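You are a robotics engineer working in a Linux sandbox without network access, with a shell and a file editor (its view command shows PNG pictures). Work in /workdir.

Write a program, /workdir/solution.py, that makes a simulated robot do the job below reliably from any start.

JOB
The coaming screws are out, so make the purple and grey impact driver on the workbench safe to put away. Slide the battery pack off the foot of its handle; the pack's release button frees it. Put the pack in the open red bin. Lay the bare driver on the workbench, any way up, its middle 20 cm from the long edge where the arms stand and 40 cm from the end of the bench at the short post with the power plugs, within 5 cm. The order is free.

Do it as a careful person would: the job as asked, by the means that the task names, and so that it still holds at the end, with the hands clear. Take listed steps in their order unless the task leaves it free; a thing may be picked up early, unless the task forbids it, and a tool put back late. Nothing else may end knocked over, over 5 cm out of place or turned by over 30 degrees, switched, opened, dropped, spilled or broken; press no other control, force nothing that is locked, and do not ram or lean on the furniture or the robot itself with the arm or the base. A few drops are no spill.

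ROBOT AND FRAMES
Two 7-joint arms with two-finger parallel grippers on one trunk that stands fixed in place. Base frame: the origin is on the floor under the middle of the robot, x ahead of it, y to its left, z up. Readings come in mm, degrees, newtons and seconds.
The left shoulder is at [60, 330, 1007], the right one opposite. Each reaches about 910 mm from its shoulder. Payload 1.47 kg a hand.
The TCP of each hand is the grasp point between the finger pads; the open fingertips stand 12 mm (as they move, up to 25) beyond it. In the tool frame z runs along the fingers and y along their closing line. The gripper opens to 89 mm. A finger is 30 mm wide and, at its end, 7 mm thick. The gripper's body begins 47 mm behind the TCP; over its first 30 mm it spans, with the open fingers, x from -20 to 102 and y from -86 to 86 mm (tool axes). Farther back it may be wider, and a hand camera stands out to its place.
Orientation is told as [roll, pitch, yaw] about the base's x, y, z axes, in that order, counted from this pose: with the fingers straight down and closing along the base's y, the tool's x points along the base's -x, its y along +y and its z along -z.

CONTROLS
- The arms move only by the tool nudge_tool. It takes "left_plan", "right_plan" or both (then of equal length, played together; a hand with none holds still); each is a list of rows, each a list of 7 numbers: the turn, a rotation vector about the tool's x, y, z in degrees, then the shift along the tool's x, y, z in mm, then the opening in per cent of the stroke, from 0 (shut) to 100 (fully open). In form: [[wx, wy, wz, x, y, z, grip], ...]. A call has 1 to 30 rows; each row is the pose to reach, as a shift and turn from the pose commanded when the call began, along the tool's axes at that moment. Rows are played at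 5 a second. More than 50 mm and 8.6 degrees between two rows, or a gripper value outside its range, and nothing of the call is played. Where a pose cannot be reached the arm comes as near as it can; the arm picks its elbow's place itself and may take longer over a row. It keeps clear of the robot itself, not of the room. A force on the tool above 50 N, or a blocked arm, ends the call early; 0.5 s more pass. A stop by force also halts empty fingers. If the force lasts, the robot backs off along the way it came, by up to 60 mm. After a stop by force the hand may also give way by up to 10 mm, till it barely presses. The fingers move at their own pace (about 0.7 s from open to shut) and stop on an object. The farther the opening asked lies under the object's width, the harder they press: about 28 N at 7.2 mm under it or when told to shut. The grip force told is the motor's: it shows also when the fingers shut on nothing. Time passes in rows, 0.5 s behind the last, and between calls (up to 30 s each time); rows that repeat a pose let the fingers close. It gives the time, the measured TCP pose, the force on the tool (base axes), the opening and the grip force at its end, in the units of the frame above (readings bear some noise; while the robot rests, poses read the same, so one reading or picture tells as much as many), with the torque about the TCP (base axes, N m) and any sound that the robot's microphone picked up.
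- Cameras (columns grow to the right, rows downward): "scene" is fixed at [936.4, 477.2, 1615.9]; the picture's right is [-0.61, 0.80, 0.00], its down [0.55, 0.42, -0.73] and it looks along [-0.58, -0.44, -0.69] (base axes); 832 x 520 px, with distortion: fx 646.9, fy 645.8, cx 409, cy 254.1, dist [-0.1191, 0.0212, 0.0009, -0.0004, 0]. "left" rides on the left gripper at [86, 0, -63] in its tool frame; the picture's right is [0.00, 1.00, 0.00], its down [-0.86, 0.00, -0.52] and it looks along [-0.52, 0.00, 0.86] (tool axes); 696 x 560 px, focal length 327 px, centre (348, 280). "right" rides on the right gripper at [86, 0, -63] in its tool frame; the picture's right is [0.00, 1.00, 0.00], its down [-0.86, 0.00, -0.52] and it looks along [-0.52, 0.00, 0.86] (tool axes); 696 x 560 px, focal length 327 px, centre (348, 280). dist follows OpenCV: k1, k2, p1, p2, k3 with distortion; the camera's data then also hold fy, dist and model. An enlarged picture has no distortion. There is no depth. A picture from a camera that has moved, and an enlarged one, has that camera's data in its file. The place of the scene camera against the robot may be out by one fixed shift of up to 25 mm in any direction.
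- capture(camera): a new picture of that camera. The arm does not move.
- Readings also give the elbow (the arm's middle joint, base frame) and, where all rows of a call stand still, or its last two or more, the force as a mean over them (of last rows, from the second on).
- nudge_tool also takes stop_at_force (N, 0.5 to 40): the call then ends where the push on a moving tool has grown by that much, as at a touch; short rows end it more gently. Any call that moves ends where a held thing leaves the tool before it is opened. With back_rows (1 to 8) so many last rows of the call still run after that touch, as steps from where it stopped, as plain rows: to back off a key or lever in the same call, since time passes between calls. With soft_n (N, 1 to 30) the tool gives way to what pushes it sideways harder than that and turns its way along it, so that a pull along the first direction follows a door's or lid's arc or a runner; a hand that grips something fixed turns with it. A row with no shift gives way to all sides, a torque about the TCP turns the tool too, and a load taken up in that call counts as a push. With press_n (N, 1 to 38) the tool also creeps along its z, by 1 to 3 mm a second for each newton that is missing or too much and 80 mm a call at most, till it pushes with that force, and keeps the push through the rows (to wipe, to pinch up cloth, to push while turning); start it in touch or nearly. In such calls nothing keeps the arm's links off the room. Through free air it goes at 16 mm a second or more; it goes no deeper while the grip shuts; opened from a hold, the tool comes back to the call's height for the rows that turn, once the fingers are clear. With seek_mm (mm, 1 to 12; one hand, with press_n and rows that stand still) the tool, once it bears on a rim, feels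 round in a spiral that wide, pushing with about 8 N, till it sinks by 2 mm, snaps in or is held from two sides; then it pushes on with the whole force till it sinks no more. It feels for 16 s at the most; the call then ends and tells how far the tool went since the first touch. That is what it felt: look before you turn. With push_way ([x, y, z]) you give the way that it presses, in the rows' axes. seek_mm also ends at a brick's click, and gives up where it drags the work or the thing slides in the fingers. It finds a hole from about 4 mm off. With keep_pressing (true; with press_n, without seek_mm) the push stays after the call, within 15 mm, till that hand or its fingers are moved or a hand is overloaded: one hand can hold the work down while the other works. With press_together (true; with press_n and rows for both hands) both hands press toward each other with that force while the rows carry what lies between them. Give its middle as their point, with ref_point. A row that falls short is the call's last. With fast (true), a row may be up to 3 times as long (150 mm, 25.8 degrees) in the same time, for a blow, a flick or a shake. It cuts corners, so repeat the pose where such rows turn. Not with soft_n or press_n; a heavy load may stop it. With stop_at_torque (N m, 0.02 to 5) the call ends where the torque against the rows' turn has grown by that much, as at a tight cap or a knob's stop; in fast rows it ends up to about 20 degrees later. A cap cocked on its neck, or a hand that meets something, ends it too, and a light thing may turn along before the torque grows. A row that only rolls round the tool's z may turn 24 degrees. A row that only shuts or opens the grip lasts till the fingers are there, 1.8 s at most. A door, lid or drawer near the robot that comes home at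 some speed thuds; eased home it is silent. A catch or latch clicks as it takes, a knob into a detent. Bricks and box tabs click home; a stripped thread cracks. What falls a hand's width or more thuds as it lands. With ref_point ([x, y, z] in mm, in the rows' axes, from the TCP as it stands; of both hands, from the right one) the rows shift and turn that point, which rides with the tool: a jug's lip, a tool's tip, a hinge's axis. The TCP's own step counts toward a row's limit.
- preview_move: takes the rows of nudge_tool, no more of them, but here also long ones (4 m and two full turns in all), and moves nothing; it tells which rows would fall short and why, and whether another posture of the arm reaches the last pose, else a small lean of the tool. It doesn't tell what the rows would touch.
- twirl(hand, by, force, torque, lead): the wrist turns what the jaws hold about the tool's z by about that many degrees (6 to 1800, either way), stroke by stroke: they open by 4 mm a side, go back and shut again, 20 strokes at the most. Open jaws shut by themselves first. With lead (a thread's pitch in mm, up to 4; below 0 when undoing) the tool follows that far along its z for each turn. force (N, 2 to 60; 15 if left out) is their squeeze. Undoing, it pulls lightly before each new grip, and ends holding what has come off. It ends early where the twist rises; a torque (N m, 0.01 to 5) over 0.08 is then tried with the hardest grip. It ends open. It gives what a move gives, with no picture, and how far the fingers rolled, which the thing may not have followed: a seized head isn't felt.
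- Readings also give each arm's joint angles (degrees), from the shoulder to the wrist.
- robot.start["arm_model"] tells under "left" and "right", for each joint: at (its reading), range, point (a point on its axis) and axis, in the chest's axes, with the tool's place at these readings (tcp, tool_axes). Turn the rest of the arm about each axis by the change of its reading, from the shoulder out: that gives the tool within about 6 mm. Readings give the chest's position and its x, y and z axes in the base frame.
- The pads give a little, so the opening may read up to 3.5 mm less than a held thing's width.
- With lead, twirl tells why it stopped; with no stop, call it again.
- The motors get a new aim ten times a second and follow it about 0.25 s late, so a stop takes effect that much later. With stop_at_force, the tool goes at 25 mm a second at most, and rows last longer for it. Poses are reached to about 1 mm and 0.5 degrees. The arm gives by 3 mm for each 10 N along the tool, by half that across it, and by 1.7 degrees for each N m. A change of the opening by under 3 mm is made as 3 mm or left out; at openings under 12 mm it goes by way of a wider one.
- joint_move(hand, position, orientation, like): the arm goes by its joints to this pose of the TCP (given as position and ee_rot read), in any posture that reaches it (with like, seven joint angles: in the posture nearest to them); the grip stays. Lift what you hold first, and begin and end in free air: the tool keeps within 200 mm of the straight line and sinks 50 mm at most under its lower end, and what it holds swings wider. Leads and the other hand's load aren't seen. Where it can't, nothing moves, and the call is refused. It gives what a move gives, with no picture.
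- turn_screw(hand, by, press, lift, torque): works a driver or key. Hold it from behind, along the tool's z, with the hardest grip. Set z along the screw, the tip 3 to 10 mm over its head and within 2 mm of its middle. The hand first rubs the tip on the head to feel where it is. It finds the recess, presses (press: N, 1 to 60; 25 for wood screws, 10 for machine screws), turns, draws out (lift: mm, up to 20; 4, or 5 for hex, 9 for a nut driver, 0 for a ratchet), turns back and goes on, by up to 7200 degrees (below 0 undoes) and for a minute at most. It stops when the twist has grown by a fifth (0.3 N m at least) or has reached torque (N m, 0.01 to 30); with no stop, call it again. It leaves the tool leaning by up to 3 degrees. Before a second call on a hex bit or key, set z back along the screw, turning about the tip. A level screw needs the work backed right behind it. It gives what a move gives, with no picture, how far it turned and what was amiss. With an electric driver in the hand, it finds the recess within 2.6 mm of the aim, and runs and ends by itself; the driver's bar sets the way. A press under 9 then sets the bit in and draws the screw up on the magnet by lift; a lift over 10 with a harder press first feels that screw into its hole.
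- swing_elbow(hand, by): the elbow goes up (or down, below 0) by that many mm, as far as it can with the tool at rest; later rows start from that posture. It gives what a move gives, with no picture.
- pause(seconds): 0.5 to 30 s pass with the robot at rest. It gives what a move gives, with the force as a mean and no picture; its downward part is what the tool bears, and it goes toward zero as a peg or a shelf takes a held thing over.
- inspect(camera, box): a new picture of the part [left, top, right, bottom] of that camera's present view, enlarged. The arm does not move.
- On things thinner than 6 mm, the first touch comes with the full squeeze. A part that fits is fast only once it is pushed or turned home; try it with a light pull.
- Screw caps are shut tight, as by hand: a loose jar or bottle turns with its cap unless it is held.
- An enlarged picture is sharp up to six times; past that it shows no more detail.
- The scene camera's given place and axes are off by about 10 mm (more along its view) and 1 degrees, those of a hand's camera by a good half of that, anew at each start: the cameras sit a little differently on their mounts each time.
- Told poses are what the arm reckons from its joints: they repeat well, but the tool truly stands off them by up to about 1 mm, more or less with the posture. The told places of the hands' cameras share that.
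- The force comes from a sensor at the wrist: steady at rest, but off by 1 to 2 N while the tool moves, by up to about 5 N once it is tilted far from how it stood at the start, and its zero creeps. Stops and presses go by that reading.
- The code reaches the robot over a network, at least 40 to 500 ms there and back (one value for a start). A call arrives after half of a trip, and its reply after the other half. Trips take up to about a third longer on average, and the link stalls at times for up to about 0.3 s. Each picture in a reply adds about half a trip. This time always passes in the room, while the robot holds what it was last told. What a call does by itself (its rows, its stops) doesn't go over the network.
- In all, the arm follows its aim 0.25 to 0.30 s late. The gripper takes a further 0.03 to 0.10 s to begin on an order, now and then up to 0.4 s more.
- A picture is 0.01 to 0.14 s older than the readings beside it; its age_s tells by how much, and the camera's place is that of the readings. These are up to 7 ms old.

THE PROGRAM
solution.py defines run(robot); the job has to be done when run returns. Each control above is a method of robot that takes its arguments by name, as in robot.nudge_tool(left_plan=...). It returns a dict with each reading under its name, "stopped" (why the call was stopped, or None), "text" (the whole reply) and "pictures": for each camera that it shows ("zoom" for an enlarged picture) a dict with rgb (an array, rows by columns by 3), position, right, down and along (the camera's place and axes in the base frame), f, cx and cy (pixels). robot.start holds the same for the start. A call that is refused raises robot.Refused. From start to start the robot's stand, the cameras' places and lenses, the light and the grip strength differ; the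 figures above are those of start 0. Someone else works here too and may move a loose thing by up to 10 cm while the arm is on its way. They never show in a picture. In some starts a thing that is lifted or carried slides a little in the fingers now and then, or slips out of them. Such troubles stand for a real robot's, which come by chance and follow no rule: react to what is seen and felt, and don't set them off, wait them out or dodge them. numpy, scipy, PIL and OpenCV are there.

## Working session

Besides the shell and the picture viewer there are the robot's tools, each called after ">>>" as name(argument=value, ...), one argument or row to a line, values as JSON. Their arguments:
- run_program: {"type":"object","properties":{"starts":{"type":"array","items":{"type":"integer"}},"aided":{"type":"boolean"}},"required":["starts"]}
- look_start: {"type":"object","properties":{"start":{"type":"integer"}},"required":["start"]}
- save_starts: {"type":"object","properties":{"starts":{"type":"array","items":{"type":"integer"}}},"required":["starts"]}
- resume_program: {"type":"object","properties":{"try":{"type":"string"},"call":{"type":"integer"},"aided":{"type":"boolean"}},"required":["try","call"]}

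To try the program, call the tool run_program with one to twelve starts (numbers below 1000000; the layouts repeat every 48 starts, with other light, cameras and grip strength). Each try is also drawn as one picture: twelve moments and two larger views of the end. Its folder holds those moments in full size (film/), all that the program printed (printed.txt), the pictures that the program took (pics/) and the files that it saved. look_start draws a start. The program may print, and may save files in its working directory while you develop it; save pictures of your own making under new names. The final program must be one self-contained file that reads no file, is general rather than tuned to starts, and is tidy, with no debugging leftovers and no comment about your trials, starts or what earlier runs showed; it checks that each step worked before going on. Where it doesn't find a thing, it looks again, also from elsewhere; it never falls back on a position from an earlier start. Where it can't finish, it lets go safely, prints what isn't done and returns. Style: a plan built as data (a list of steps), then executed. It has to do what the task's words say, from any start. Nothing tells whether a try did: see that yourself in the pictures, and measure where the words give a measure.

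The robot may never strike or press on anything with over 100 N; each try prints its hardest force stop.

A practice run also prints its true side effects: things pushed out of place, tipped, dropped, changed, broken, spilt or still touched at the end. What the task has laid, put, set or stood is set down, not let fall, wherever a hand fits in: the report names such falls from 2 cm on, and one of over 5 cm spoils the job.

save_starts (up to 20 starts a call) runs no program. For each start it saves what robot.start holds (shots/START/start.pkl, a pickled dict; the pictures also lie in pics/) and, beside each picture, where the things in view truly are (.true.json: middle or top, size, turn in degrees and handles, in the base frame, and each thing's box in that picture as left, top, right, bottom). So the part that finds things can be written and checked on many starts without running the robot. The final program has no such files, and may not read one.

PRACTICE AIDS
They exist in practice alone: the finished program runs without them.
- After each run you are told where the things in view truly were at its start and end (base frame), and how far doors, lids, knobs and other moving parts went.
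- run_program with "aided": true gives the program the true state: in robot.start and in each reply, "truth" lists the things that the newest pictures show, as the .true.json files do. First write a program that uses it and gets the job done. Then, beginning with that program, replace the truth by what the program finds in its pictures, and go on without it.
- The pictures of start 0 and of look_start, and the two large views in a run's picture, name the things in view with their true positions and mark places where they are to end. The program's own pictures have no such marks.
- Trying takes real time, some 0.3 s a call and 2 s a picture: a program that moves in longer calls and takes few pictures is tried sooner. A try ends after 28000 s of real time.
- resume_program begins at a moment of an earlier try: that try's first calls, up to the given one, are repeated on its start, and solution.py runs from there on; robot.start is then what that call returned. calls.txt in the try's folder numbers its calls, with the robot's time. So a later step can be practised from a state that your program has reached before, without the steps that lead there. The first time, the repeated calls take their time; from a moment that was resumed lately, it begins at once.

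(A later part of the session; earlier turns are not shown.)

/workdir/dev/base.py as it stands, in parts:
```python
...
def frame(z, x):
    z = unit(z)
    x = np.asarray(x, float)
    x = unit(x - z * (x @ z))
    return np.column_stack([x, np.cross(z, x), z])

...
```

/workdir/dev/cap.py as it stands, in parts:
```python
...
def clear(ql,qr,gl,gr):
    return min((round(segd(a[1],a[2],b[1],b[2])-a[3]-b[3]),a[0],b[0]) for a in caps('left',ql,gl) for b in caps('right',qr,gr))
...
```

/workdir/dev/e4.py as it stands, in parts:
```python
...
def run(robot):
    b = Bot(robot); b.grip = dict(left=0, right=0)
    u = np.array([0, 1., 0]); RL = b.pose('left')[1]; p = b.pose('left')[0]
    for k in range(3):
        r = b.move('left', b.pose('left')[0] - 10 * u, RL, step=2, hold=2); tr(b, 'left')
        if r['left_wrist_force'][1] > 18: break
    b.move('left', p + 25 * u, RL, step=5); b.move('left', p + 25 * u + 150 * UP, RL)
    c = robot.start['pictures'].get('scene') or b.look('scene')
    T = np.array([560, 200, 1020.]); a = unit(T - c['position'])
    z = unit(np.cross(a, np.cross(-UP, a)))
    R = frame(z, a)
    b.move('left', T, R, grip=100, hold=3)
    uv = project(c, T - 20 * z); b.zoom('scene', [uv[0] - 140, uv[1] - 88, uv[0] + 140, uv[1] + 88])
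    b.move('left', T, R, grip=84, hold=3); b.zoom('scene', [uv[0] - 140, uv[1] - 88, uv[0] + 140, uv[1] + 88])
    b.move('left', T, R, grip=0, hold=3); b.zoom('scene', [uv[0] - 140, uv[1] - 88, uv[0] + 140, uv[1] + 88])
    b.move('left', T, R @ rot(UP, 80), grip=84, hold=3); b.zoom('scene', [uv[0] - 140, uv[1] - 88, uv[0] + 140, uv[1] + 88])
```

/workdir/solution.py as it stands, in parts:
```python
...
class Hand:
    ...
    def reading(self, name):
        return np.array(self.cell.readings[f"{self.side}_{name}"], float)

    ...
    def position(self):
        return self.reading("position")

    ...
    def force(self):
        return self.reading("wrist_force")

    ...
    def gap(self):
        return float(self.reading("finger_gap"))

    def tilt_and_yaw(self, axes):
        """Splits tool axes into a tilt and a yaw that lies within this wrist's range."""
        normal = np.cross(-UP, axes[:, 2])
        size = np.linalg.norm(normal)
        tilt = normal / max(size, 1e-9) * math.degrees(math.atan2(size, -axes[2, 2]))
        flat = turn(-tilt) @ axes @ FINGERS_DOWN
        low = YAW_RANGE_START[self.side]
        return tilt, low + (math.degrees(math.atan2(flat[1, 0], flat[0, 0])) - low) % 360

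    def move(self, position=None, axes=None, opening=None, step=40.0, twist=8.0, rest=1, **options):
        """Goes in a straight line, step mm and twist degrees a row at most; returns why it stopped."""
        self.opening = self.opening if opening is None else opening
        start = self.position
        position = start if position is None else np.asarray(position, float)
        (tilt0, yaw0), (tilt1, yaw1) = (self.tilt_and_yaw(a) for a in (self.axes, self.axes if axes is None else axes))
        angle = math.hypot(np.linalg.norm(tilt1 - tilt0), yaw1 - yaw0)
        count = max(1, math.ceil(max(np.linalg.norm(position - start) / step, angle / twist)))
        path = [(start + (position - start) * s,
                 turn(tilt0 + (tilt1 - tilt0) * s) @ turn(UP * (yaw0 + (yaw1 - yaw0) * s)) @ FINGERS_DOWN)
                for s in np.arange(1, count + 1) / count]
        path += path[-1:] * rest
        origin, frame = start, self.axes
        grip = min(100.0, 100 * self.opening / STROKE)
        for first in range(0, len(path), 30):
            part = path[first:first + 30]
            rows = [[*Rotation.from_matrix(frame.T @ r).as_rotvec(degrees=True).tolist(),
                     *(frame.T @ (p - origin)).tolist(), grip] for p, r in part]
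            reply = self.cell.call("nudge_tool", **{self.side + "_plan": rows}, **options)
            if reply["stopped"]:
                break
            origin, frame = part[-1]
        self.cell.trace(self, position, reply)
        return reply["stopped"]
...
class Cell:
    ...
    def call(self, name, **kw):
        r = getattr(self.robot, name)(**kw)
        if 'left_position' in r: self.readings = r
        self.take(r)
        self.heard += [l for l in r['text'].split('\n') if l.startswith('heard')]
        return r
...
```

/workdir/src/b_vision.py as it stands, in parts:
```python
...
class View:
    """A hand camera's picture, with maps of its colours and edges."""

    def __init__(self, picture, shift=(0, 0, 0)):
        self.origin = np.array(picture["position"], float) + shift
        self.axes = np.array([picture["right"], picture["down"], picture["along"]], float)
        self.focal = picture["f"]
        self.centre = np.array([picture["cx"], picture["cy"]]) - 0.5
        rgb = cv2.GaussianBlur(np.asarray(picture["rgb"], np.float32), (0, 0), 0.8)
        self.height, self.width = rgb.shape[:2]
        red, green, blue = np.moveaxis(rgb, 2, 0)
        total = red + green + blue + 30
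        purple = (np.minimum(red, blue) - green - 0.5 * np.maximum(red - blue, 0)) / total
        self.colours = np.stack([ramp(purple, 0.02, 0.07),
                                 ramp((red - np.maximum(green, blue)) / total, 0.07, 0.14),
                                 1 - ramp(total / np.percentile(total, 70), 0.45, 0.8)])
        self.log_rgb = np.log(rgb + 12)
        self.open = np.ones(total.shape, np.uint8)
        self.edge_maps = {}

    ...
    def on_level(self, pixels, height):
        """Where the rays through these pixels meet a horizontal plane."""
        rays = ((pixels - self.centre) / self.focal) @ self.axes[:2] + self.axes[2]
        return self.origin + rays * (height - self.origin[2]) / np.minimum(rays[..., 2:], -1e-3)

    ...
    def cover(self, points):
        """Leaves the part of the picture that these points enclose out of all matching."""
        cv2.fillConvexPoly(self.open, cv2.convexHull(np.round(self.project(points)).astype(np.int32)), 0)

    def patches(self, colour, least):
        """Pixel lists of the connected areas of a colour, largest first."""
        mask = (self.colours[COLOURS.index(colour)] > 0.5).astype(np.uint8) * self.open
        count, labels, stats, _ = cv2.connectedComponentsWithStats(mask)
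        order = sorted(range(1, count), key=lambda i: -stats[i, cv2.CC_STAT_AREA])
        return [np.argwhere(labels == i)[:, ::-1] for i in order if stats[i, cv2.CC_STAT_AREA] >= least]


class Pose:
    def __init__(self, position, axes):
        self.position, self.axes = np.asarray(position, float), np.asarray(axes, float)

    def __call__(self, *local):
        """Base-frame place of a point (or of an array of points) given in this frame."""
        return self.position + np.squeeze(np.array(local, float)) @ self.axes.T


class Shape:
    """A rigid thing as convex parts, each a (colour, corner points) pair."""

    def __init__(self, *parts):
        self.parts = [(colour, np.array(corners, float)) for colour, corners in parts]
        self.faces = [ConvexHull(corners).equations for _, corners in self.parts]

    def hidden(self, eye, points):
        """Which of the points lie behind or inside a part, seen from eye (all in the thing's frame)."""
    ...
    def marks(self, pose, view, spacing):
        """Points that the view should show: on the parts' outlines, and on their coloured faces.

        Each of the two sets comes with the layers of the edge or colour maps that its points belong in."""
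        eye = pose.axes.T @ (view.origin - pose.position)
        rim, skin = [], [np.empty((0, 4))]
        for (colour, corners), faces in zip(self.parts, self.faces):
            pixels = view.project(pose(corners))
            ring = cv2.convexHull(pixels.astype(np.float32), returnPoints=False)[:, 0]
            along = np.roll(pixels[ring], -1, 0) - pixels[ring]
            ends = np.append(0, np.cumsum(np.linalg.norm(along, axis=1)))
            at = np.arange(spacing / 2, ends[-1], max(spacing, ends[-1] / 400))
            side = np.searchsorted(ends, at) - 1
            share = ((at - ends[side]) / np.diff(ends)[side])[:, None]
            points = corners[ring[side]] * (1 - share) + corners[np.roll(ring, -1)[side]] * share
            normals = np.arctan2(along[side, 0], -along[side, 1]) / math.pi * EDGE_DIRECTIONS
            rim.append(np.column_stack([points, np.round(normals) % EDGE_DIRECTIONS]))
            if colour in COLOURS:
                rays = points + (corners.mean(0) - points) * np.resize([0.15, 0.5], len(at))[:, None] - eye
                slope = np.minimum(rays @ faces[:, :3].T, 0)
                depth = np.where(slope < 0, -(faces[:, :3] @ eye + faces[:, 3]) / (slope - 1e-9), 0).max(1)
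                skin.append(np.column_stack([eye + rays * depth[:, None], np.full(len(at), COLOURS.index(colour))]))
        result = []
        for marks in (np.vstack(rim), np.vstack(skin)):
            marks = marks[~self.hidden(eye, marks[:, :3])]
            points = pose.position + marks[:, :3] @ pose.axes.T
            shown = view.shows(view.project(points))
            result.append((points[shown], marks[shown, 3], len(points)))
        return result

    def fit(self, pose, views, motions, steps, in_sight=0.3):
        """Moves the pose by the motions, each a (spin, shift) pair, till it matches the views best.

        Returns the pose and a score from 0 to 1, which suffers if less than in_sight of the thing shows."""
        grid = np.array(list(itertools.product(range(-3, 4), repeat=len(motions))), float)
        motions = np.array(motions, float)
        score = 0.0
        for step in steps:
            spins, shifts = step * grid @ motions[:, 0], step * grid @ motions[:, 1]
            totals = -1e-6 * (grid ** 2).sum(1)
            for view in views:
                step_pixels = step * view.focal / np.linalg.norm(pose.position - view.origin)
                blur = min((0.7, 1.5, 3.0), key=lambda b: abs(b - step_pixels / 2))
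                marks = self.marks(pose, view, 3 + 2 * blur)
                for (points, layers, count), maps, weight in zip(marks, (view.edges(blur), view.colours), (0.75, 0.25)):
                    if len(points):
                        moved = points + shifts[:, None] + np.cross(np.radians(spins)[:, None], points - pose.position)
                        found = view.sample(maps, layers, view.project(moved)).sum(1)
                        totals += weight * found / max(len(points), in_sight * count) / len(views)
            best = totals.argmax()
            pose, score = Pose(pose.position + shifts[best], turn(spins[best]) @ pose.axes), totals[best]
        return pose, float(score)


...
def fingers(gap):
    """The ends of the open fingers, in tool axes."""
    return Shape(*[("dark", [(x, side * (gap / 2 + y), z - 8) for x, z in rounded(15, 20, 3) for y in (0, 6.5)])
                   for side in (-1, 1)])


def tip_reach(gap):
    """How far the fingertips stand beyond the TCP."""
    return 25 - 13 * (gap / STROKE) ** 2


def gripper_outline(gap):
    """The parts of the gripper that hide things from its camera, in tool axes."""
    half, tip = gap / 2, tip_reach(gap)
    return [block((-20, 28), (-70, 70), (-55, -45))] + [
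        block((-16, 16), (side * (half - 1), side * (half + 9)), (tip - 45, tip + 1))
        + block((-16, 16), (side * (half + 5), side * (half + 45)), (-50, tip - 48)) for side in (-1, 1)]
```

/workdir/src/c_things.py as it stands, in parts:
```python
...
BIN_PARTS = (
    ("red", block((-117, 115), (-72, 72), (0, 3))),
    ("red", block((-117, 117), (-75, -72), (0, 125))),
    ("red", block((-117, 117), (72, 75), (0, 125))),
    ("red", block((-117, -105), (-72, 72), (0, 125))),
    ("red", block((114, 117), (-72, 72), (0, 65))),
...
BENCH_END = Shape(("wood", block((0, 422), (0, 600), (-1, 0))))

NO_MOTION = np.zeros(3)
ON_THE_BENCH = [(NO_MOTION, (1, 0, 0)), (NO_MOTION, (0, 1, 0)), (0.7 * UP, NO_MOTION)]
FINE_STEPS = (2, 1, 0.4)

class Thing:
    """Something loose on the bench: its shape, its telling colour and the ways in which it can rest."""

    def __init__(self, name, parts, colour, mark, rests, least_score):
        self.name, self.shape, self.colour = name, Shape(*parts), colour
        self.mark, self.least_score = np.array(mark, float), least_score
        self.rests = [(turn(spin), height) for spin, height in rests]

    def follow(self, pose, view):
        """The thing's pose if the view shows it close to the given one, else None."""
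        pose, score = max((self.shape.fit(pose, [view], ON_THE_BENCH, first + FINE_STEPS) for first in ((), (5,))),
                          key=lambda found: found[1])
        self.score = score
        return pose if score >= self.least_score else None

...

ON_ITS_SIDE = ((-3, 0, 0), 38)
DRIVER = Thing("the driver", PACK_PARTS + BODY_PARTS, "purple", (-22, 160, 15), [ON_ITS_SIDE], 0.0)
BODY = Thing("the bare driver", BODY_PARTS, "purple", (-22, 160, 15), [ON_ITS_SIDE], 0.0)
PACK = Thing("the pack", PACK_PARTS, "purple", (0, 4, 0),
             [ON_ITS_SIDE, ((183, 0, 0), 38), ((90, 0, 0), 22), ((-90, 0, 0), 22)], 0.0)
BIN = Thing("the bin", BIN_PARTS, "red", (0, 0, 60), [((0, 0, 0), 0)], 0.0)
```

View /workdir/dev/m.png

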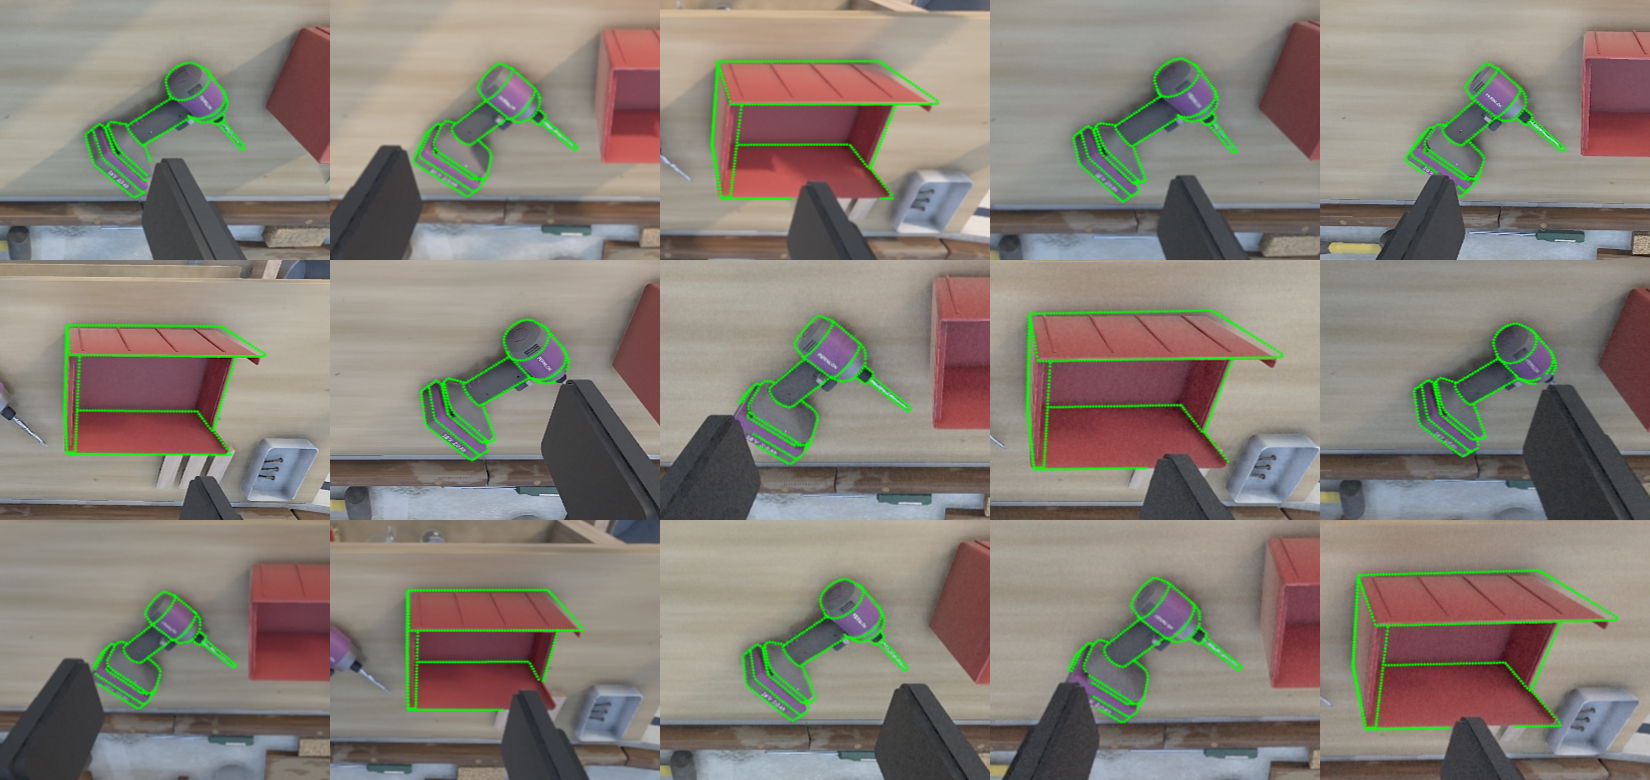

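```bash
cd /workdir; cat > src/a_motion.py <<'E'
"""Takes the battery pack off the impact driver, puts it in the red bin and lays the driver at its place.

The pack only slides while its button is held, and the button lies on the face that leads. So the left
fingertips prop the pack's back, while the edge of one right fingertip holds the button in and rocks onto
the nose of the driver's foot, which moves the pack along its rails and past the latch.

Lengths are in mm, angles in degrees, forces in N.
"""
import itertools
import math
from collections import namedtuple

import cv2
import numpy as np
from scipy.spatial import ConvexHull
from scipy.spatial.transform import Rotation

UP = np.array([0.0, 0.0, 1.0])
STILL = np.zeros(3)
FINGERS_DOWN = np.diag([-1.0, 1.0, -1.0])
STROKE = 89.0


class Trouble(Exception):
    """A step did not have the effect that it should have."""


def require(condition, trouble):
    if not condition:
        raise Trouble(trouble)


# ---------------------------------------------------------------- geometry

def unit(vector):
    return np.asarray(vector, float) / np.linalg.norm(vector)


def level(vector):
    """The horizontal part of a vector."""
    return vector - UP * vector[2]


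def turn(rotvec):
    return Rotation.from_rotvec(rotvec, degrees=True).as_matrix()


def heading(degrees):
    return turn(UP * degrees)[:, 0]


def tool_axes(camera_side, lean=STILL):
    """Fingers down, the camera toward camera_side, the wrist off the vertical by lean per unit of height."""
    z = -unit(UP + lean)
    y = unit(np.cross(z, camera_side))
    return np.column_stack([np.cross(y, z), y, z])


class Pose:
    def __init__(self, position, axes):
        self.position, self.axes = np.asarray(position, float), np.asarray(axes, float)

    def __call__(self, *local):
        """The base-frame place of a point, or of a list of points, given in this frame."""
        return self.position + np.squeeze(np.array(local, float)) @ self.axes.T

    def local(self, point):
        return (point - self.position) @ self.axes

    def shifted(self, by):
        return Pose(self.position + by, self.axes)

    def direction(self, axis):
        """The horizontal direction of one of the axes."""
        return unit(level(self.axes[:, axis]))

    def near(self, other, distance, angle):
        twist = Rotation.from_matrix(self.axes.T @ other.axes).magnitude()
        return np.linalg.norm(self.position - other.position) <= distance and math.degrees(twist) <= angle

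    def carried(self, start, end):
        """Where this frame gets to if it rides on a frame that goes from start to end."""
        return Pose(end(start.local(self.position)), end.axes @ start.axes.T @ self.axes)
E
python3 - <<'E'
s=open('/workdir/src/b_vision.py').read()
a=s.index("class Pose:"); b=s.index("class Shape:")
s=s[:a]+s[b:]
s=s.replace("pose.axes.T @ (view.origin - pose.position)","pose.local(view.origin)").replace("(0.7, 1.5, 3.0)","(0.7, 1.5, 3.0, 6.0)").replace("shift=(0, 0, 0)","shift=STILL")
open('/workdir/src/b_vision.py','w').write(s)
s=open('/workdir/src/c_things.py').read().replace("NO_MOTION = np.zeros(3)\n","").replace("NO_MOTION","STILL")
a=s.index("    def follow("); b=s.index("ON_ITS_SIDE =")
s=s[:a]+'''    def follow(self, pose, view, motions=ON_THE_BENCH):
        """The best match close to the given pose, as (pose, score)."""
        return max((self.shape.fit(pose, [view], motions, first + FINE_STEPS) for first in ((), (5,))), key=by_score)

    def search(self, view, top):
        """The best match anywhere in the view on a surface of height top, as (pose, score)."""
        rough = []
        for patch in view.patches(self.colour, 60)[:4]:
            for (axes, height), yaw in itertools.product(self.rests, range(0, 360, 20)):
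                axes = turn(UP * yaw) @ axes
                mark = axes @ self.mark
                place = view.on_level(patch, top + height + mark[2]).mean(0) - mark
                if 200 < place[0] < 950 and abs(place[1]) < 750:
                    rough.append(self.shape.fit(Pose(place, axes), [view], ON_THE_BENCH, (7,), in_sight=0.7))
        fine = [self.shape.fit(pose, [view], ON_THE_BENCH, (5,) + FINE_STEPS, in_sight=0.7)
                for pose, _ in sorted(rough, key=by_score)[-6:]]
        return max(fine, key=by_score, default=(None, 0.0))


'''+s[b:]
s=s.replace("class Thing:","def by_score(match):\n    return match[1]\n\n\nclass Thing:").replace("], 0.0)","], 0.33)")
open('/workdir/src/c_things.py','w').write(s)
E
cat > src/d_cell.py <<'E'


# ---------------------------------------------------------------- the robot

NOMINAL_BENCH_HEIGHT = 800.0
TRAVEL_HEIGHT = 215.0
EASY_REACH = 620.0


class Hand:
    def __init__(self, cell, side):
        self.cell, self.side = cell, side
        self.outward = 1.0 if side == "left" else -1.0
        self.shoulder = np.array([60.0, 330.0 * self.outward, 1007.0])
        self.opening = self.gap
        self.camera_shift = STILL
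        self.taken_from = None

    def reading(self, name):
        return np.array(self.cell.readings[f"{self.side}_{name}"], float)

    @property
    def pose(self):
        axes = Rotation.from_euler("xyz", self.reading("ee_rot"), degrees=True).as_matrix() @ FINGERS_DOWN
        return Pose(self.reading("position"), axes)

    @property
    def force(self):
        return self.reading("wrist_force")

    @property
    def gap(self):
        return float(self.reading("finger_gap"))

    @property
    def holding(self):
        return self.opening == 0 and self.gap > 15

    def tilt_and_yaw(self, axes):
        """Splits tool axes into a tilt and a yaw that lies within this wrist's range."""
        normal = np.cross(-UP, axes[:, 2])
        size = np.linalg.norm(normal)
        tilt = normal / max(size, 1e-9) * math.degrees(math.atan2(size, -axes[2, 2]))
        flat = turn(-tilt) @ axes @ FINGERS_DOWN
        lowest = 160 * self.outward - 180
        return tilt, lowest + (math.degrees(math.atan2(flat[1, 0], flat[0, 0])) - lowest) % 360

    def rows(self, start, path):
        grip = min(100.0, 100 * self.opening / STROKE)
        return [[*Rotation.from_matrix(start.axes.T @ pose.axes).as_rotvec(degrees=True).tolist(),
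                 *start.local(pose.position).tolist(), grip] for pose in path]

    def move(self, goal, step=35.0, twist=8.0, rest=1, **options):
        """Goes straight to the goal, step mm and twist degrees a row at most. Returns why it stopped, if it did."""
        start = self.pose
        (tilt, yaw), (end_tilt, end_yaw) = self.tilt_and_yaw(start.axes), self.tilt_and_yaw(goal.axes)
        way, angle = goal.position - start.position, math.hypot(*(end_tilt - tilt), end_yaw - yaw)
        count = max(1, math.ceil(max(np.linalg.norm(way) / step, angle / twist)))
        path = [Pose(start.position + way * share,
                     turn(tilt + (end_tilt - tilt) * share) @ turn(UP * (yaw + (end_yaw - yaw) * share)) @ FINGERS_DOWN)
                for share in np.minimum(np.arange(1, count + rest + 1) / count, 1)]
        for first in range(0, len(path), 30):
            part = path[first:first + 30]
            stopped = self.cell.call("nudge_tool", **{self.side + "_plan": self.rows(start, part)}, **options)["stopped"]
            if stopped:
                return stopped
            start = part[-1]
        return None

    def go(self, goal, slack=10.0, **options):
        """A move that has to arrive."""
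        stopped = self.move(goal, **options)
        require(not stopped, f"the {self.side} hand was stopped: {stopped}")
        require(self.pose.near(goal, slack, slack), f"the {self.side} hand fell short")

    def set_fingers(self, opening):
        self.opening = opening
        self.move(self.pose, rest=2)

    def rise(self, step=35.0):
        missing = self.cell.top + TRAVEL_HEIGHT - self.pose.position[2]
        if missing > 50:
            self.go(self.pose.shifted(UP * (missing - 20)), slack=40, step=step, rest=0)

    def travel(self, goal, **options):
        """Goes to a pose above the things on the bench."""
        self.rise()
        self.go(goal, slack=40, **options)

    def lean_to_reach(self, point):
        """The lean toward the shoulder that brings a far point within reach."""
        back = level(self.shoulder - point)
        return unit(back) * np.clip((np.linalg.norm(back) - EASY_REACH) / 300, 0, 0.45)

    def look(self):
        tool = self.pose
        picture = self.cell.call("capture", camera=self.side)["pictures"][self.side]
        view = View(picture, tool.axes @ self.camera_shift)
        for part in gripper_outline(self.gap):
            view.cover(tool(part))
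        return view

    def calibrate(self):
        """Finds where the camera really sits from where the open fingers appear in its picture."""
        tool = self.pose
        view = View(self.cell.call("capture", camera=self.side)["pictures"][self.side])
        seen, score = fingers(self.gap).fit(tool, [view], [(STILL, axis) for axis in view.axes], (4, 2, 1, 0.5, 0.25))
        self.camera_shift = -tool.local(seen.position)
        return score > 0.45

    def lookouts(self):
        """Poses from which the camera sees this hand's side of the bench, and the middle."""
        return [Pose((x, y * self.outward, self.cell.top + 320), tool_axes(heading(side * self.outward)))
                for x, y, side in ((470, 280, 60), (400, 170, 170), (450, 330, 150), (520, 60, 40))]

    def park(self):
        self.travel(self.lookouts()[0])


class Cell:
    """The robot, and what it knows of the bench and the things on it."""

    def __init__(self, robot):
        self.robot, self.readings, self.sounds = robot, robot.start, []
        self.left, self.right = Hand(self, "left"), Hand(self, "right")
        self.top, self.corner = NOMINAL_BENCH_HEIGHT, None
        self.places = {}
        self.unlatched, self.presses = False, 0

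    def call(self, control, **arguments):
        reply = getattr(self.robot, control)(**arguments)
        if "left_position" in reply:
            self.readings = reply
        self.sounds += [line for line in reply["text"].splitlines() if line.startswith("heard")]
        return reply

    def heard(self, sound):
        return any(sound in line for line in self.sounds)

    def spot(self, thing, view):
        """The thing's pose on the bench if the view shows it, else None."""
        matches = [thing.search(view, self.top)]
        if thing in self.places:
            matches.append(thing.follow(self.places[thing], view))
        pose, score = max(matches, key=by_score)
        if score < thing.least_score:
            return None
        self.places[thing] = pose
        return pose

    def find(self, thing, hand):
        """Looks for the thing from where the hand is, then from elsewhere."""
        for lookout in [None] + hand.lookouts():
            if lookout:
                hand.travel(lookout)
            pose = self.spot(thing, hand.look())
            if pose:
                return pose
        raise Trouble(f"{thing.name} is not to be seen")

    def hover(self, thing, hand, aim, height=170):
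        """Brings the hand over the tool pose aim(thing's pose), looking again till the thing stays put."""
        pose = self.places.get(thing) or self.find(thing, hand)
        for _ in range(4):
            tool = aim(pose)
            hand.travel(tool.shifted(height * tool.axes[:, 2] / tool.axes[2, 2]))
            before, pose = pose, self.find(thing, hand)
            if pose.near(before, 20, 10):
                return pose
        raise Trouble(f"{thing.name} does not stay put")

    def confirm(self, thing, hand):
        """A close look that the thing still lies where the hand was aimed at."""
        pose, score = thing.follow(self.places[thing], hand.look())
        require(score > 0.8 * thing.least_score and pose.near(self.places[thing], 6, 5), f"{thing.name} has moved")
        return pose

    def grasp(self, thing, hand, aim, widths):
        """Takes hold of the thing, with the tool at aim(thing's pose); returns that pose of the thing."""
        pose = self.hover(thing, hand, aim)
        tool = aim(pose)
        hand.go(tool.shifted(65 * tool.axes[:, 2] / tool.axes[2, 2]), rest=0)
        hand.go(tool, slack=5, step=5, stop_at_force=8)
        self.confirm(thing, hand)
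        hand.taken_from = hand.pose
        hand.set_fingers(0)
        require(widths[0] < hand.gap < widths[1], f"the fingers did not close on {thing.name}")
        return pose

    def let_go(self, hand):
        """Opens the fingers a little, rises clear and opens them fully."""
        hand.set_fingers(min(STROKE, hand.gap + 22))
        hand.move(hand.pose.shifted(-50 * hand.pose.axes[:, 2]), step=15, rest=0)
        hand.opening = STROKE
        hand.rise()

    def clear_hands(self):
        """Sets down what is held where it was taken from, and brings both hands up and aside."""
        for hand in (self.right, self.left):
            if hand.holding:
                lift = UP * max(0.0, hand.pose.position[2] - hand.taken_from.position[2])
                hand.move(hand.taken_from.shifted(lift), step=15, stop_at_force=15)
                hand.move(hand.taken_from.shifted(-4 * UP), step=5, stop_at_force=14)
            if hand.pose.position[2] < self.top + 130:
                self.let_go(hand)
        for hand in (self.right, self.left):
            hand.opening = STROKE
            hand.park()
E
cat > src/e_steps.py <<'E'


# ---------------------------------------------------------------- the steps

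FROM_LONG_EDGE, FROM_PLUG_END = 200.0, 400.0
DRIVER_MIDDLE = (-4.6, 101.8, 0)
WORK_HEADING = -120.0
LIFT = 12.0
BUTTON_EDGE = (61.5, 9.5, 0)
PACK_BACK = (-57, 3, 2)
PRESS = 41.0
BIN_FLOOR, BIN_RIM = 3.0, 125.0


def survey(cell):
    """Calibrates the hand cameras, and finds the bench's corner at the plug end and its height."""
    views = []
    for hand in (cell.left, cell.right):
        hand.opening = STROKE
        for lookout in [hand.pose] + hand.lookouts():
            hand.travel(lookout)
            if hand.calibrate():
                break
        else:
            raise Trouble(f"the {hand.side} camera does not show its fingers")
    hand = cell.right
    for lookout in [hand.pose, hand.lookouts()[0]]:
        hand.travel(lookout)
        views.append(hand.look())
    sliding = [(STILL, (1, 0, 0)), (STILL, (0, 1, 0)), (0.25 * UP, STILL)]
    rough = [BENCH_END.fit(Pose((x, y, cell.top), np.eye(3)), views, sliding, (8,))
             for x in range(270, 560, 48) for y in range(-880, -400, 48)]
    cell.corner, score = BENCH_END.fit(max(rough, key=by_score)[0], views, sliding, (4, 2))
    cell.note("bench", views, cell.corner, score)
    require(score > 0.2, "the bench's edges are not to be seen")

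    above = Pose(cell.corner(110, 300, tip_reach(STROKE) + 40), hand.pose.axes)
    hand.go(above)
    require(hand.move(above.shifted(-80 * UP), step=2.5, stop_at_force=4), "the bench top was not felt")
    touched = hand.pose.position[2] - tip_reach(STROKE)
    require(abs(touched - cell.top) < 25, "something lies where the bench top was to be felt")
    cell.top = touched
    hand.travel(hand.lookouts()[1])
    cell.find(BIN, cell.left)
    cell.left.park()


def handle_grasp(hand):
    """Aims across the handle, between the foot and the trigger, with the camera over the head."""
    def aim(driver):
        v = driver.direction(1)
        point = driver(-20, 78, 0)
        lean = hand.lean_to_reach(point)
        return Pose(point, tool_axes(turn(-4.5 * UP) @ v, lean - v * max(0.0, lean @ v - 0.05)))
    return aim


def carry_driver(cell, thing, goal):
    """Takes the driver by its handle and carries it just over the bench to the pose goal(its pose)."""
    hand = cell.right
    pose = cell.grasp(thing, hand, handle_grasp(hand), (36, 54))
    start = hand.pose
    end = start.carried(pose, goal(pose))
    hand.go(start.shifted(UP * (LIFT + 3)), step=6)
    hand.go(Pose(end.position + UP * LIFT, start.axes), step=18, rest=0)
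    hand.go(end.shifted(UP * LIFT), twist=6)
    require(hand.holding, f"{thing.name} has left the fingers")
    hand.move(end.shifted(-4 * UP), step=3, stop_at_force=16)
    cell.let_go(hand)
    cell.places[thing] = goal(pose)


def pack_offset(cell, view):
    """How far the pack's front is from its seat on the foot; None if they are not both in view."""
    body = cell.spot(BODY, view)
    if body:
        cell.places[PACK] = body
        pack = cell.spot(PACK, view)
        if pack:
            return np.linalg.norm(pack(BUTTON_EDGE) - body(BUTTON_EDGE))
    return None


def bring_driver(cell):
    """Lays the driver where one hand can get at the pack's back and the other at its button."""
    if cell.unlatched:
        return
    bin_side = min(cell.places[BIN](corners)[:, 1].min() for _, corners in BIN_PARTS)
    y = min(-125.0, bin_side - 265)
    x = max(485.0, cell.corner(90, y - cell.corner.position[1], 0)[0])
    axes, height = DRIVER.rests[0]
    place = Pose((x, y, cell.top + height), turn(UP * WORK_HEADING) @ axes)
    aim = handle_grasp(cell.right)
    if not cell.hover(DRIVER, cell.right, aim).near(place, 20, 8):
        carry_driver(cell, DRIVER, lambda _: place)
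        require(cell.hover(DRIVER, cell.right, aim).near(place, 30, 12), "the driver is not where it was carried to")


def release_latch(cell):
    """Props the pack's back, holds its button in and rocks the same fingertip onto the nose of the foot."""
    if cell.unlatched:
        return
    left, right = cell.left, cell.right
    driver = cell.places[DRIVER]
    u, v = driver.direction(0), driver.direction(1)
    prop_axes = tool_axes(-u, -0.35 * v - 0.25 * u)
    prop_spot = np.array([-15, 0, tip_reach(0)])
    finger_axes = turn(8 * UP) @ tool_axes(v, 0.7 * u)
    overlap = (8, 11, 5)[cell.presses % 3]
    finger_spot = np.array([overlap - 15, math.copysign(STROKE / 2, finger_axes[:, 1] @ u), tip_reach(STROKE)])

    def prop(back):
        return Pose(driver(PACK_BACK) - back * u - prop_axes @ prop_spot, prop_axes)

    def finger(ahead):
        return Pose(driver(BUTTON_EDGE) + ahead * u - finger_axes @ finger_spot, finger_axes)

    right.go(finger(40).shifted(110 * UP))
    left.opening = 0
    left.travel(prop(18).shifted(140 * UP))
    for hand, ready in ((left, prop(18)), (right, finger(18))):
        hand.go(ready.shifted(55 * UP), rest=0)
        hand.go(ready, slack=5, step=5, rest=2, stop_at_force=8)
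    driver = cell.confirm(DRIVER, right)
    left.go(prop(0), step=4)
    right.go(finger(6), step=4, rest=2)

    cell.presses += 1
    cell.sounds.clear()
    unloaded = right.force
    try:
        right.move(finger(-22), step=3, rest=2)
        require(cell.heard("click"), "the release button did not click")
        rocked = 0
        for _ in range(20):
            if cell.heard("pop") or rocked > 36:
                break
            tool, push = right.pose, (right.force - unloaded) @ u
            rock = 3 if push > PRESS - 8 else 0
            span = tool(finger_spot) - left.pose(prop_spot) - driver(BUTTON_EDGE) + driver(PACK_BACK)
            drift = span - u * (span @ u)
            spot = tool(finger_spot) - 0.6 * drift - u * np.clip(1.4 * (PRESS - push), -15, 18)
            axes = turn(rock * UP) @ tool.axes
            require(not right.move(Pose(spot - axes @ finger_spot, axes), step=3, twist=1, rest=2), "the press was stopped")
            rocked += rock
            cell.note("rock", rocked, right.force - unloaded, drift, span @ u)
    finally:
        push = max(0.0, (right.force - unloaded) @ u)
        shares = np.arange(1, 13) / 12
        cell.call("nudge_tool", **{
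            hand.side + "_plan": hand.rows(hand.pose, [hand.pose.shifted(way * share) for share in shares])
            for hand, way in ((left, -u * (push + 12)), (right, u * (0.7 * push + 30)))})
        cell.unlatched = cell.heard("pop")
    right.rise()
    left.rise()
    left.opening = STROKE
    left.park()
    cell.places[BODY] = cell.places.pop(DRIVER)
    cell.hover(BODY, right, handle_grasp(right))
    offset = pack_offset(cell, right.look())
    cell.note("offset", offset)
    cell.unlatched = cell.unlatched or (offset or 0) > 8
    require(cell.unlatched, "the pack is still latched")


def slide_off(cell):
    """Draws the foot back along the pack's rails till the pack stands free."""
    hand = cell.right
    body = cell.grasp(BODY, hand, handle_grasp(hand), (36, 54))
    u, v = body.direction(0), body.direction(1)
    start = hand.pose
    for way in (-35 * u + 6 * v, -62 * u + 32 * v):
        hand.go(start.shifted(way + UP), slack=20, step=5, stop_at_force=15)
    cell.let_go(hand)
    cell.places[BODY] = body.shifted(way)
    cell.hover(BODY, hand, handle_grasp(hand))
    offset = pack_offset(cell, hand.look())
    cell.note("offset", offset)
    cell.unlatched = offset is None or offset > 8
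    require(offset is None or offset > 45, "the pack has not come off the foot")
    hand.park()


def pack_grasp(cell):
    """Aims across the pack's thickness, or across its width if it lies flat, leaning so that the camera rides high."""
    def aim(pack):
        flat = abs(pack.axes[2, 1]) > 0.7
        length = pack.direction(0)
        length = length * math.copysign(1, length @ (pack.position - cell.left.shoulder))
        return Pose(level(pack(2, 0, 0)) + UP * (cell.top + (28 if flat else 64)), tool_axes(length, -0.34 * length))
    return aim


def stow_pack(cell):
    """Stands the pack across the bin, where the leaning hand clears the walls."""
    hand = cell.left
    pack = cell.grasp(PACK, hand, pack_grasp(cell), (28, 82))
    start, unloaded = hand.pose, hand.force
    hand.go(start.shifted(UP * (BIN_RIM + 30)), step=15)
    cell.note("weight", hand.force - unloaded, hand.gap)

    def aim(box):
        across = box.direction(1) * math.copysign(1, box.axes[0, 1])
        return Pose(box(5, 0, 0) + UP * (start.position[2] - cell.top + BIN_FLOOR), tool_axes(across, -0.34 * across))

    box = cell.hover(BIN, hand, aim, height=BIN_RIM + 35)
    require(hand.holding, "the pack has left the fingers")
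    end = aim(box)
    hand.go(end.shifted(UP * (BIN_RIM + 10)), step=10)
    hand.move(end.shifted(UP * 12), step=5, rest=0, stop_at_force=8)
    hand.move(end.shifted(UP * -8), step=2, stop_at_force=7)
    cell.note("down", hand.pose.position - end.position, hand.force - unloaded)
    hand.look()
    hand.set_fingers(min(STROKE, hand.gap + 22))
    hand.go(hand.pose.shifted(UP * 130), step=15)
    hand.opening = STROKE
    hand.park()
    hand.look()


def lay_driver(cell):
    """Carries the bare driver to its place, turned as it lies."""
    place = cell.corner(FROM_LONG_EDGE, FROM_PLUG_END, 0)

    def miss(body):
        return level(place - body(DRIVER_MIDDLE))

    carry_driver(cell, BODY, lambda body: body.shifted(miss(body)))
    body = cell.hover(BODY, cell.right, handle_grasp(cell.right))
    require(np.linalg.norm(miss(body)) < 20, "the driver is not at its place")
    cell.right.park()


Step = namedtuple("Step", "task action")

PLAN = [
    Step("find the bench's edges and the bin", survey),
    Step("lay the driver between the hands", bring_driver),
    Step("free the pack with its release button", release_latch),
    Step("slide the pack off the foot", slide_off),
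    Step("put the pack in the red bin", stow_pack),
    Step("lay the bare driver at its place", lay_driver),
]


def run(robot):
    cell = Cell(robot)
    for step in PLAN:
        try:
            step.action(cell)
        except Trouble as trouble:
            print(step.task, trouble)
            return
E
cat > dev/tail.py <<'E'


# ======== dev only
import pickle
np.set_printoptions(precision=1, suppress=True, linewidth=200)
LOG = open('log.txt', 'w'); SHOTS = []; TRUTH = {}; LAST = {}
def log(*a): print(*a, file=LOG, flush=True)
def yaw_of(p): return math.degrees(math.atan2(p.axes[1, 0], p.axes[0, 0]))
def true_pose(name):
    if name == 'the bare driver':
        t = TRUTH.get('impact driver')
        if t:
            u = heading(t['yaw']); return np.array(t['centre']) + 4.6 * u - 101.8 * np.cross(UP, u) + 6 * UP, t['yaw'], t['tilt']
    t = TRUTH.get({'the bin': 'parts bin'}.get(name, 'battery pack'))
    if t: return np.array(t['centre']), t['yaw'] + (270 if name == 'the bin' else 0), t['tilt']
_call = Cell.call
def call(self, control, **kw):
    r = _call(self, control, **kw)
    for x in r.get('truth') or []: TRUTH[x['name']] = x
    LAST['cell'] = self
    if control == 'capture':
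        h = getattr(self, kw['camera']); p = dict(r['pictures'][h.side]); p['rgb'] = cv2.imencode('.png', p['rgb'])[1]
        LAST['shot'] = dict(pic=p, side=h.side, gap=h.gap, shift=h.camera_shift, tool=(h.pose.position, h.pose.axes), truth=dict(TRUTH), seen=[x['name'] for x in r.get('truth') or []], uses=[], clock=self.readings['clock'])
        SHOTS.append(LAST['shot'])
    else:
        for h in (self.left, self.right):
            if h.side + '_plan' in kw or kw.get('hand') == h.side:
                log(f"{r['clock']:.0f}", control[:5], h.side[0], h.pose.position.round(), 'yaw', round(h.tilt_and_yaw(h.pose.axes)[1]), 'F', h.force, 'g', h.gap, 'q', h.reading('joint angles').round().astype(int), 'elb', h.reading('elbow').round().astype(int), (r['stopped'] or '')[:150], *[l for l in r['text'].split('\n') if l.startswith('heard')])
    return r
Cell.call = call
def report(kind, name, pose, score):
    t = true_pose(name); e = ''
    if pose is not None and t:
        d = pose.position - t[0]; u = heading(t[1]); e = f"err u {d @ u:.1f} v {d @ np.cross(UP, u):.1f} yaw {(yaw_of(pose) - t[1] + 180) % 360 - 180:.1f} tilt {t[2]}"
    log('   ', kind, f'#{len(SHOTS) - 1}', name, f'{score:.2f}', '' if pose is None else (pose.position.round(), round(yaw_of(pose))), e)
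    if 'shot' in LAST: LAST['shot']['uses'].append((kind, name, None if pose is None else (pose.position, pose.axes), score))
def wrap(kind):
    f = getattr(Thing, kind)
    def g(self, *a, **k):
        pose, score = f(self, *a, **k); report(kind, self.name, pose, score); return pose, score
    setattr(Thing, kind, g)
wrap('follow'); wrap('search')
def note(self, what, *a):
    if what == 'bench':
        t = TRUTH.get('staging bench top'); a = (a[1].position, round(yaw_of(a[1]), 1), round(a[2], 2), t and a[1].position - np.array(t['top']) + [211, 670, 0])
    log('  *', what, *a)
Cell.note = note
_run = run
def run(robot):
    try: _run(robot)
    finally:
        pickle.dump(SHOTS, open('shots.pkl', 'wb'))
        c = LAST['cell']; print('top', round(c.top, 1), 'cams', c.left.camera_shift, c.right.camera_shift, 'presses', c.presses)
E
cat > dev/mk.sh <<'E'
cd /workdir; cat src/[a-e]_*.py dev/tail.py > solution.py; python3 -m py_compile solution.py
E
sh dev/mk.sh
```

```text
(no output)
```

>>> run_program(
  starts=[3],
  aided=true,
)

```text
start 3: the program ran to its end; ended at 54 s after 25 calls; force stops 0; side effects: none; picture: runs/021_start3/film.png
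truly, at the start (base frame, mm): impact driver middle [646.0, 17.0, 832.0], turned 44.0 degrees; battery pack middle [720.0, -53.0, 838.0], turned 44.0 degrees; parts bin middle [570.0, 300.0, 862.0], turned -180.0 degrees; staging bench top top [646.0, 30.0, 800.0], turned 90.0 degrees
truly, at the end (base frame, mm): impact driver middle [646.0, 17.0, 832.0], turned 44.0 degrees; battery pack middle [720.0, -53.0, 838.0], turned 44.0 degrees; parts bin middle [570.0, 300.0, 862.0], turned -180.0 degrees; staging bench top top [646.0, 30.0, 800.0], turned 90.0 degrees; impact driver trigger middle [650.0, 39.0, 832.0], slid to -0.0 (shut 0.0, open 8.0); impact driver direction switch middle [625.0, 35.0, 835.0], slid to -4.0 (shut -4.0, open 4.0); impact driver pack release button middle [759.0, -11.0, 838.0], slid to -0.0 (shut 0.0, open 4.0); impact driver chuck middle [646.0, 100.0, 829.0], turned to -0.0 degrees (shut 0.0, open 360.0); long screwdriver middle [945.0, 69.0, 813.0], turned -92.0 degrees; forward toe rail middle [888.0, -302.0, 819.0], turned 90.0 degrees; wooden wedge middle [770.0, 390.0, 809.0], turned -180.0 degrees; rubber mallet middle [995.0, -340.0, 825.0], turned 93.0 degrees; aft toe rail middle [888.0, 343.0, 819.0], turned 90.0 degrees
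truly, parts that move: impact driver direction switch slides from -4 (shut) to 4 (open) mm: -4 at the start, -4 to -4 on the way, -4 at the end; impact driver trigger slides from 0 (shut) to 8 (open) mm: -0 at the start, -0 to -0 on the way, -0 at the end; impact driver pack release button slides from 0 (shut) to 4 (open) mm: -0 at the start, -0 to -0 on the way, -0 at the end; impact driver chuck turns from 0 (shut) to 360 (open) degrees: -0 at the start, -0 to -0 on the way, -0 at the end
lay the driver between the hands the driver has moved
top 800.2 cams [ 0.   6.5 -5.8] [-7.5 -0.3 11.5] presses 0
```

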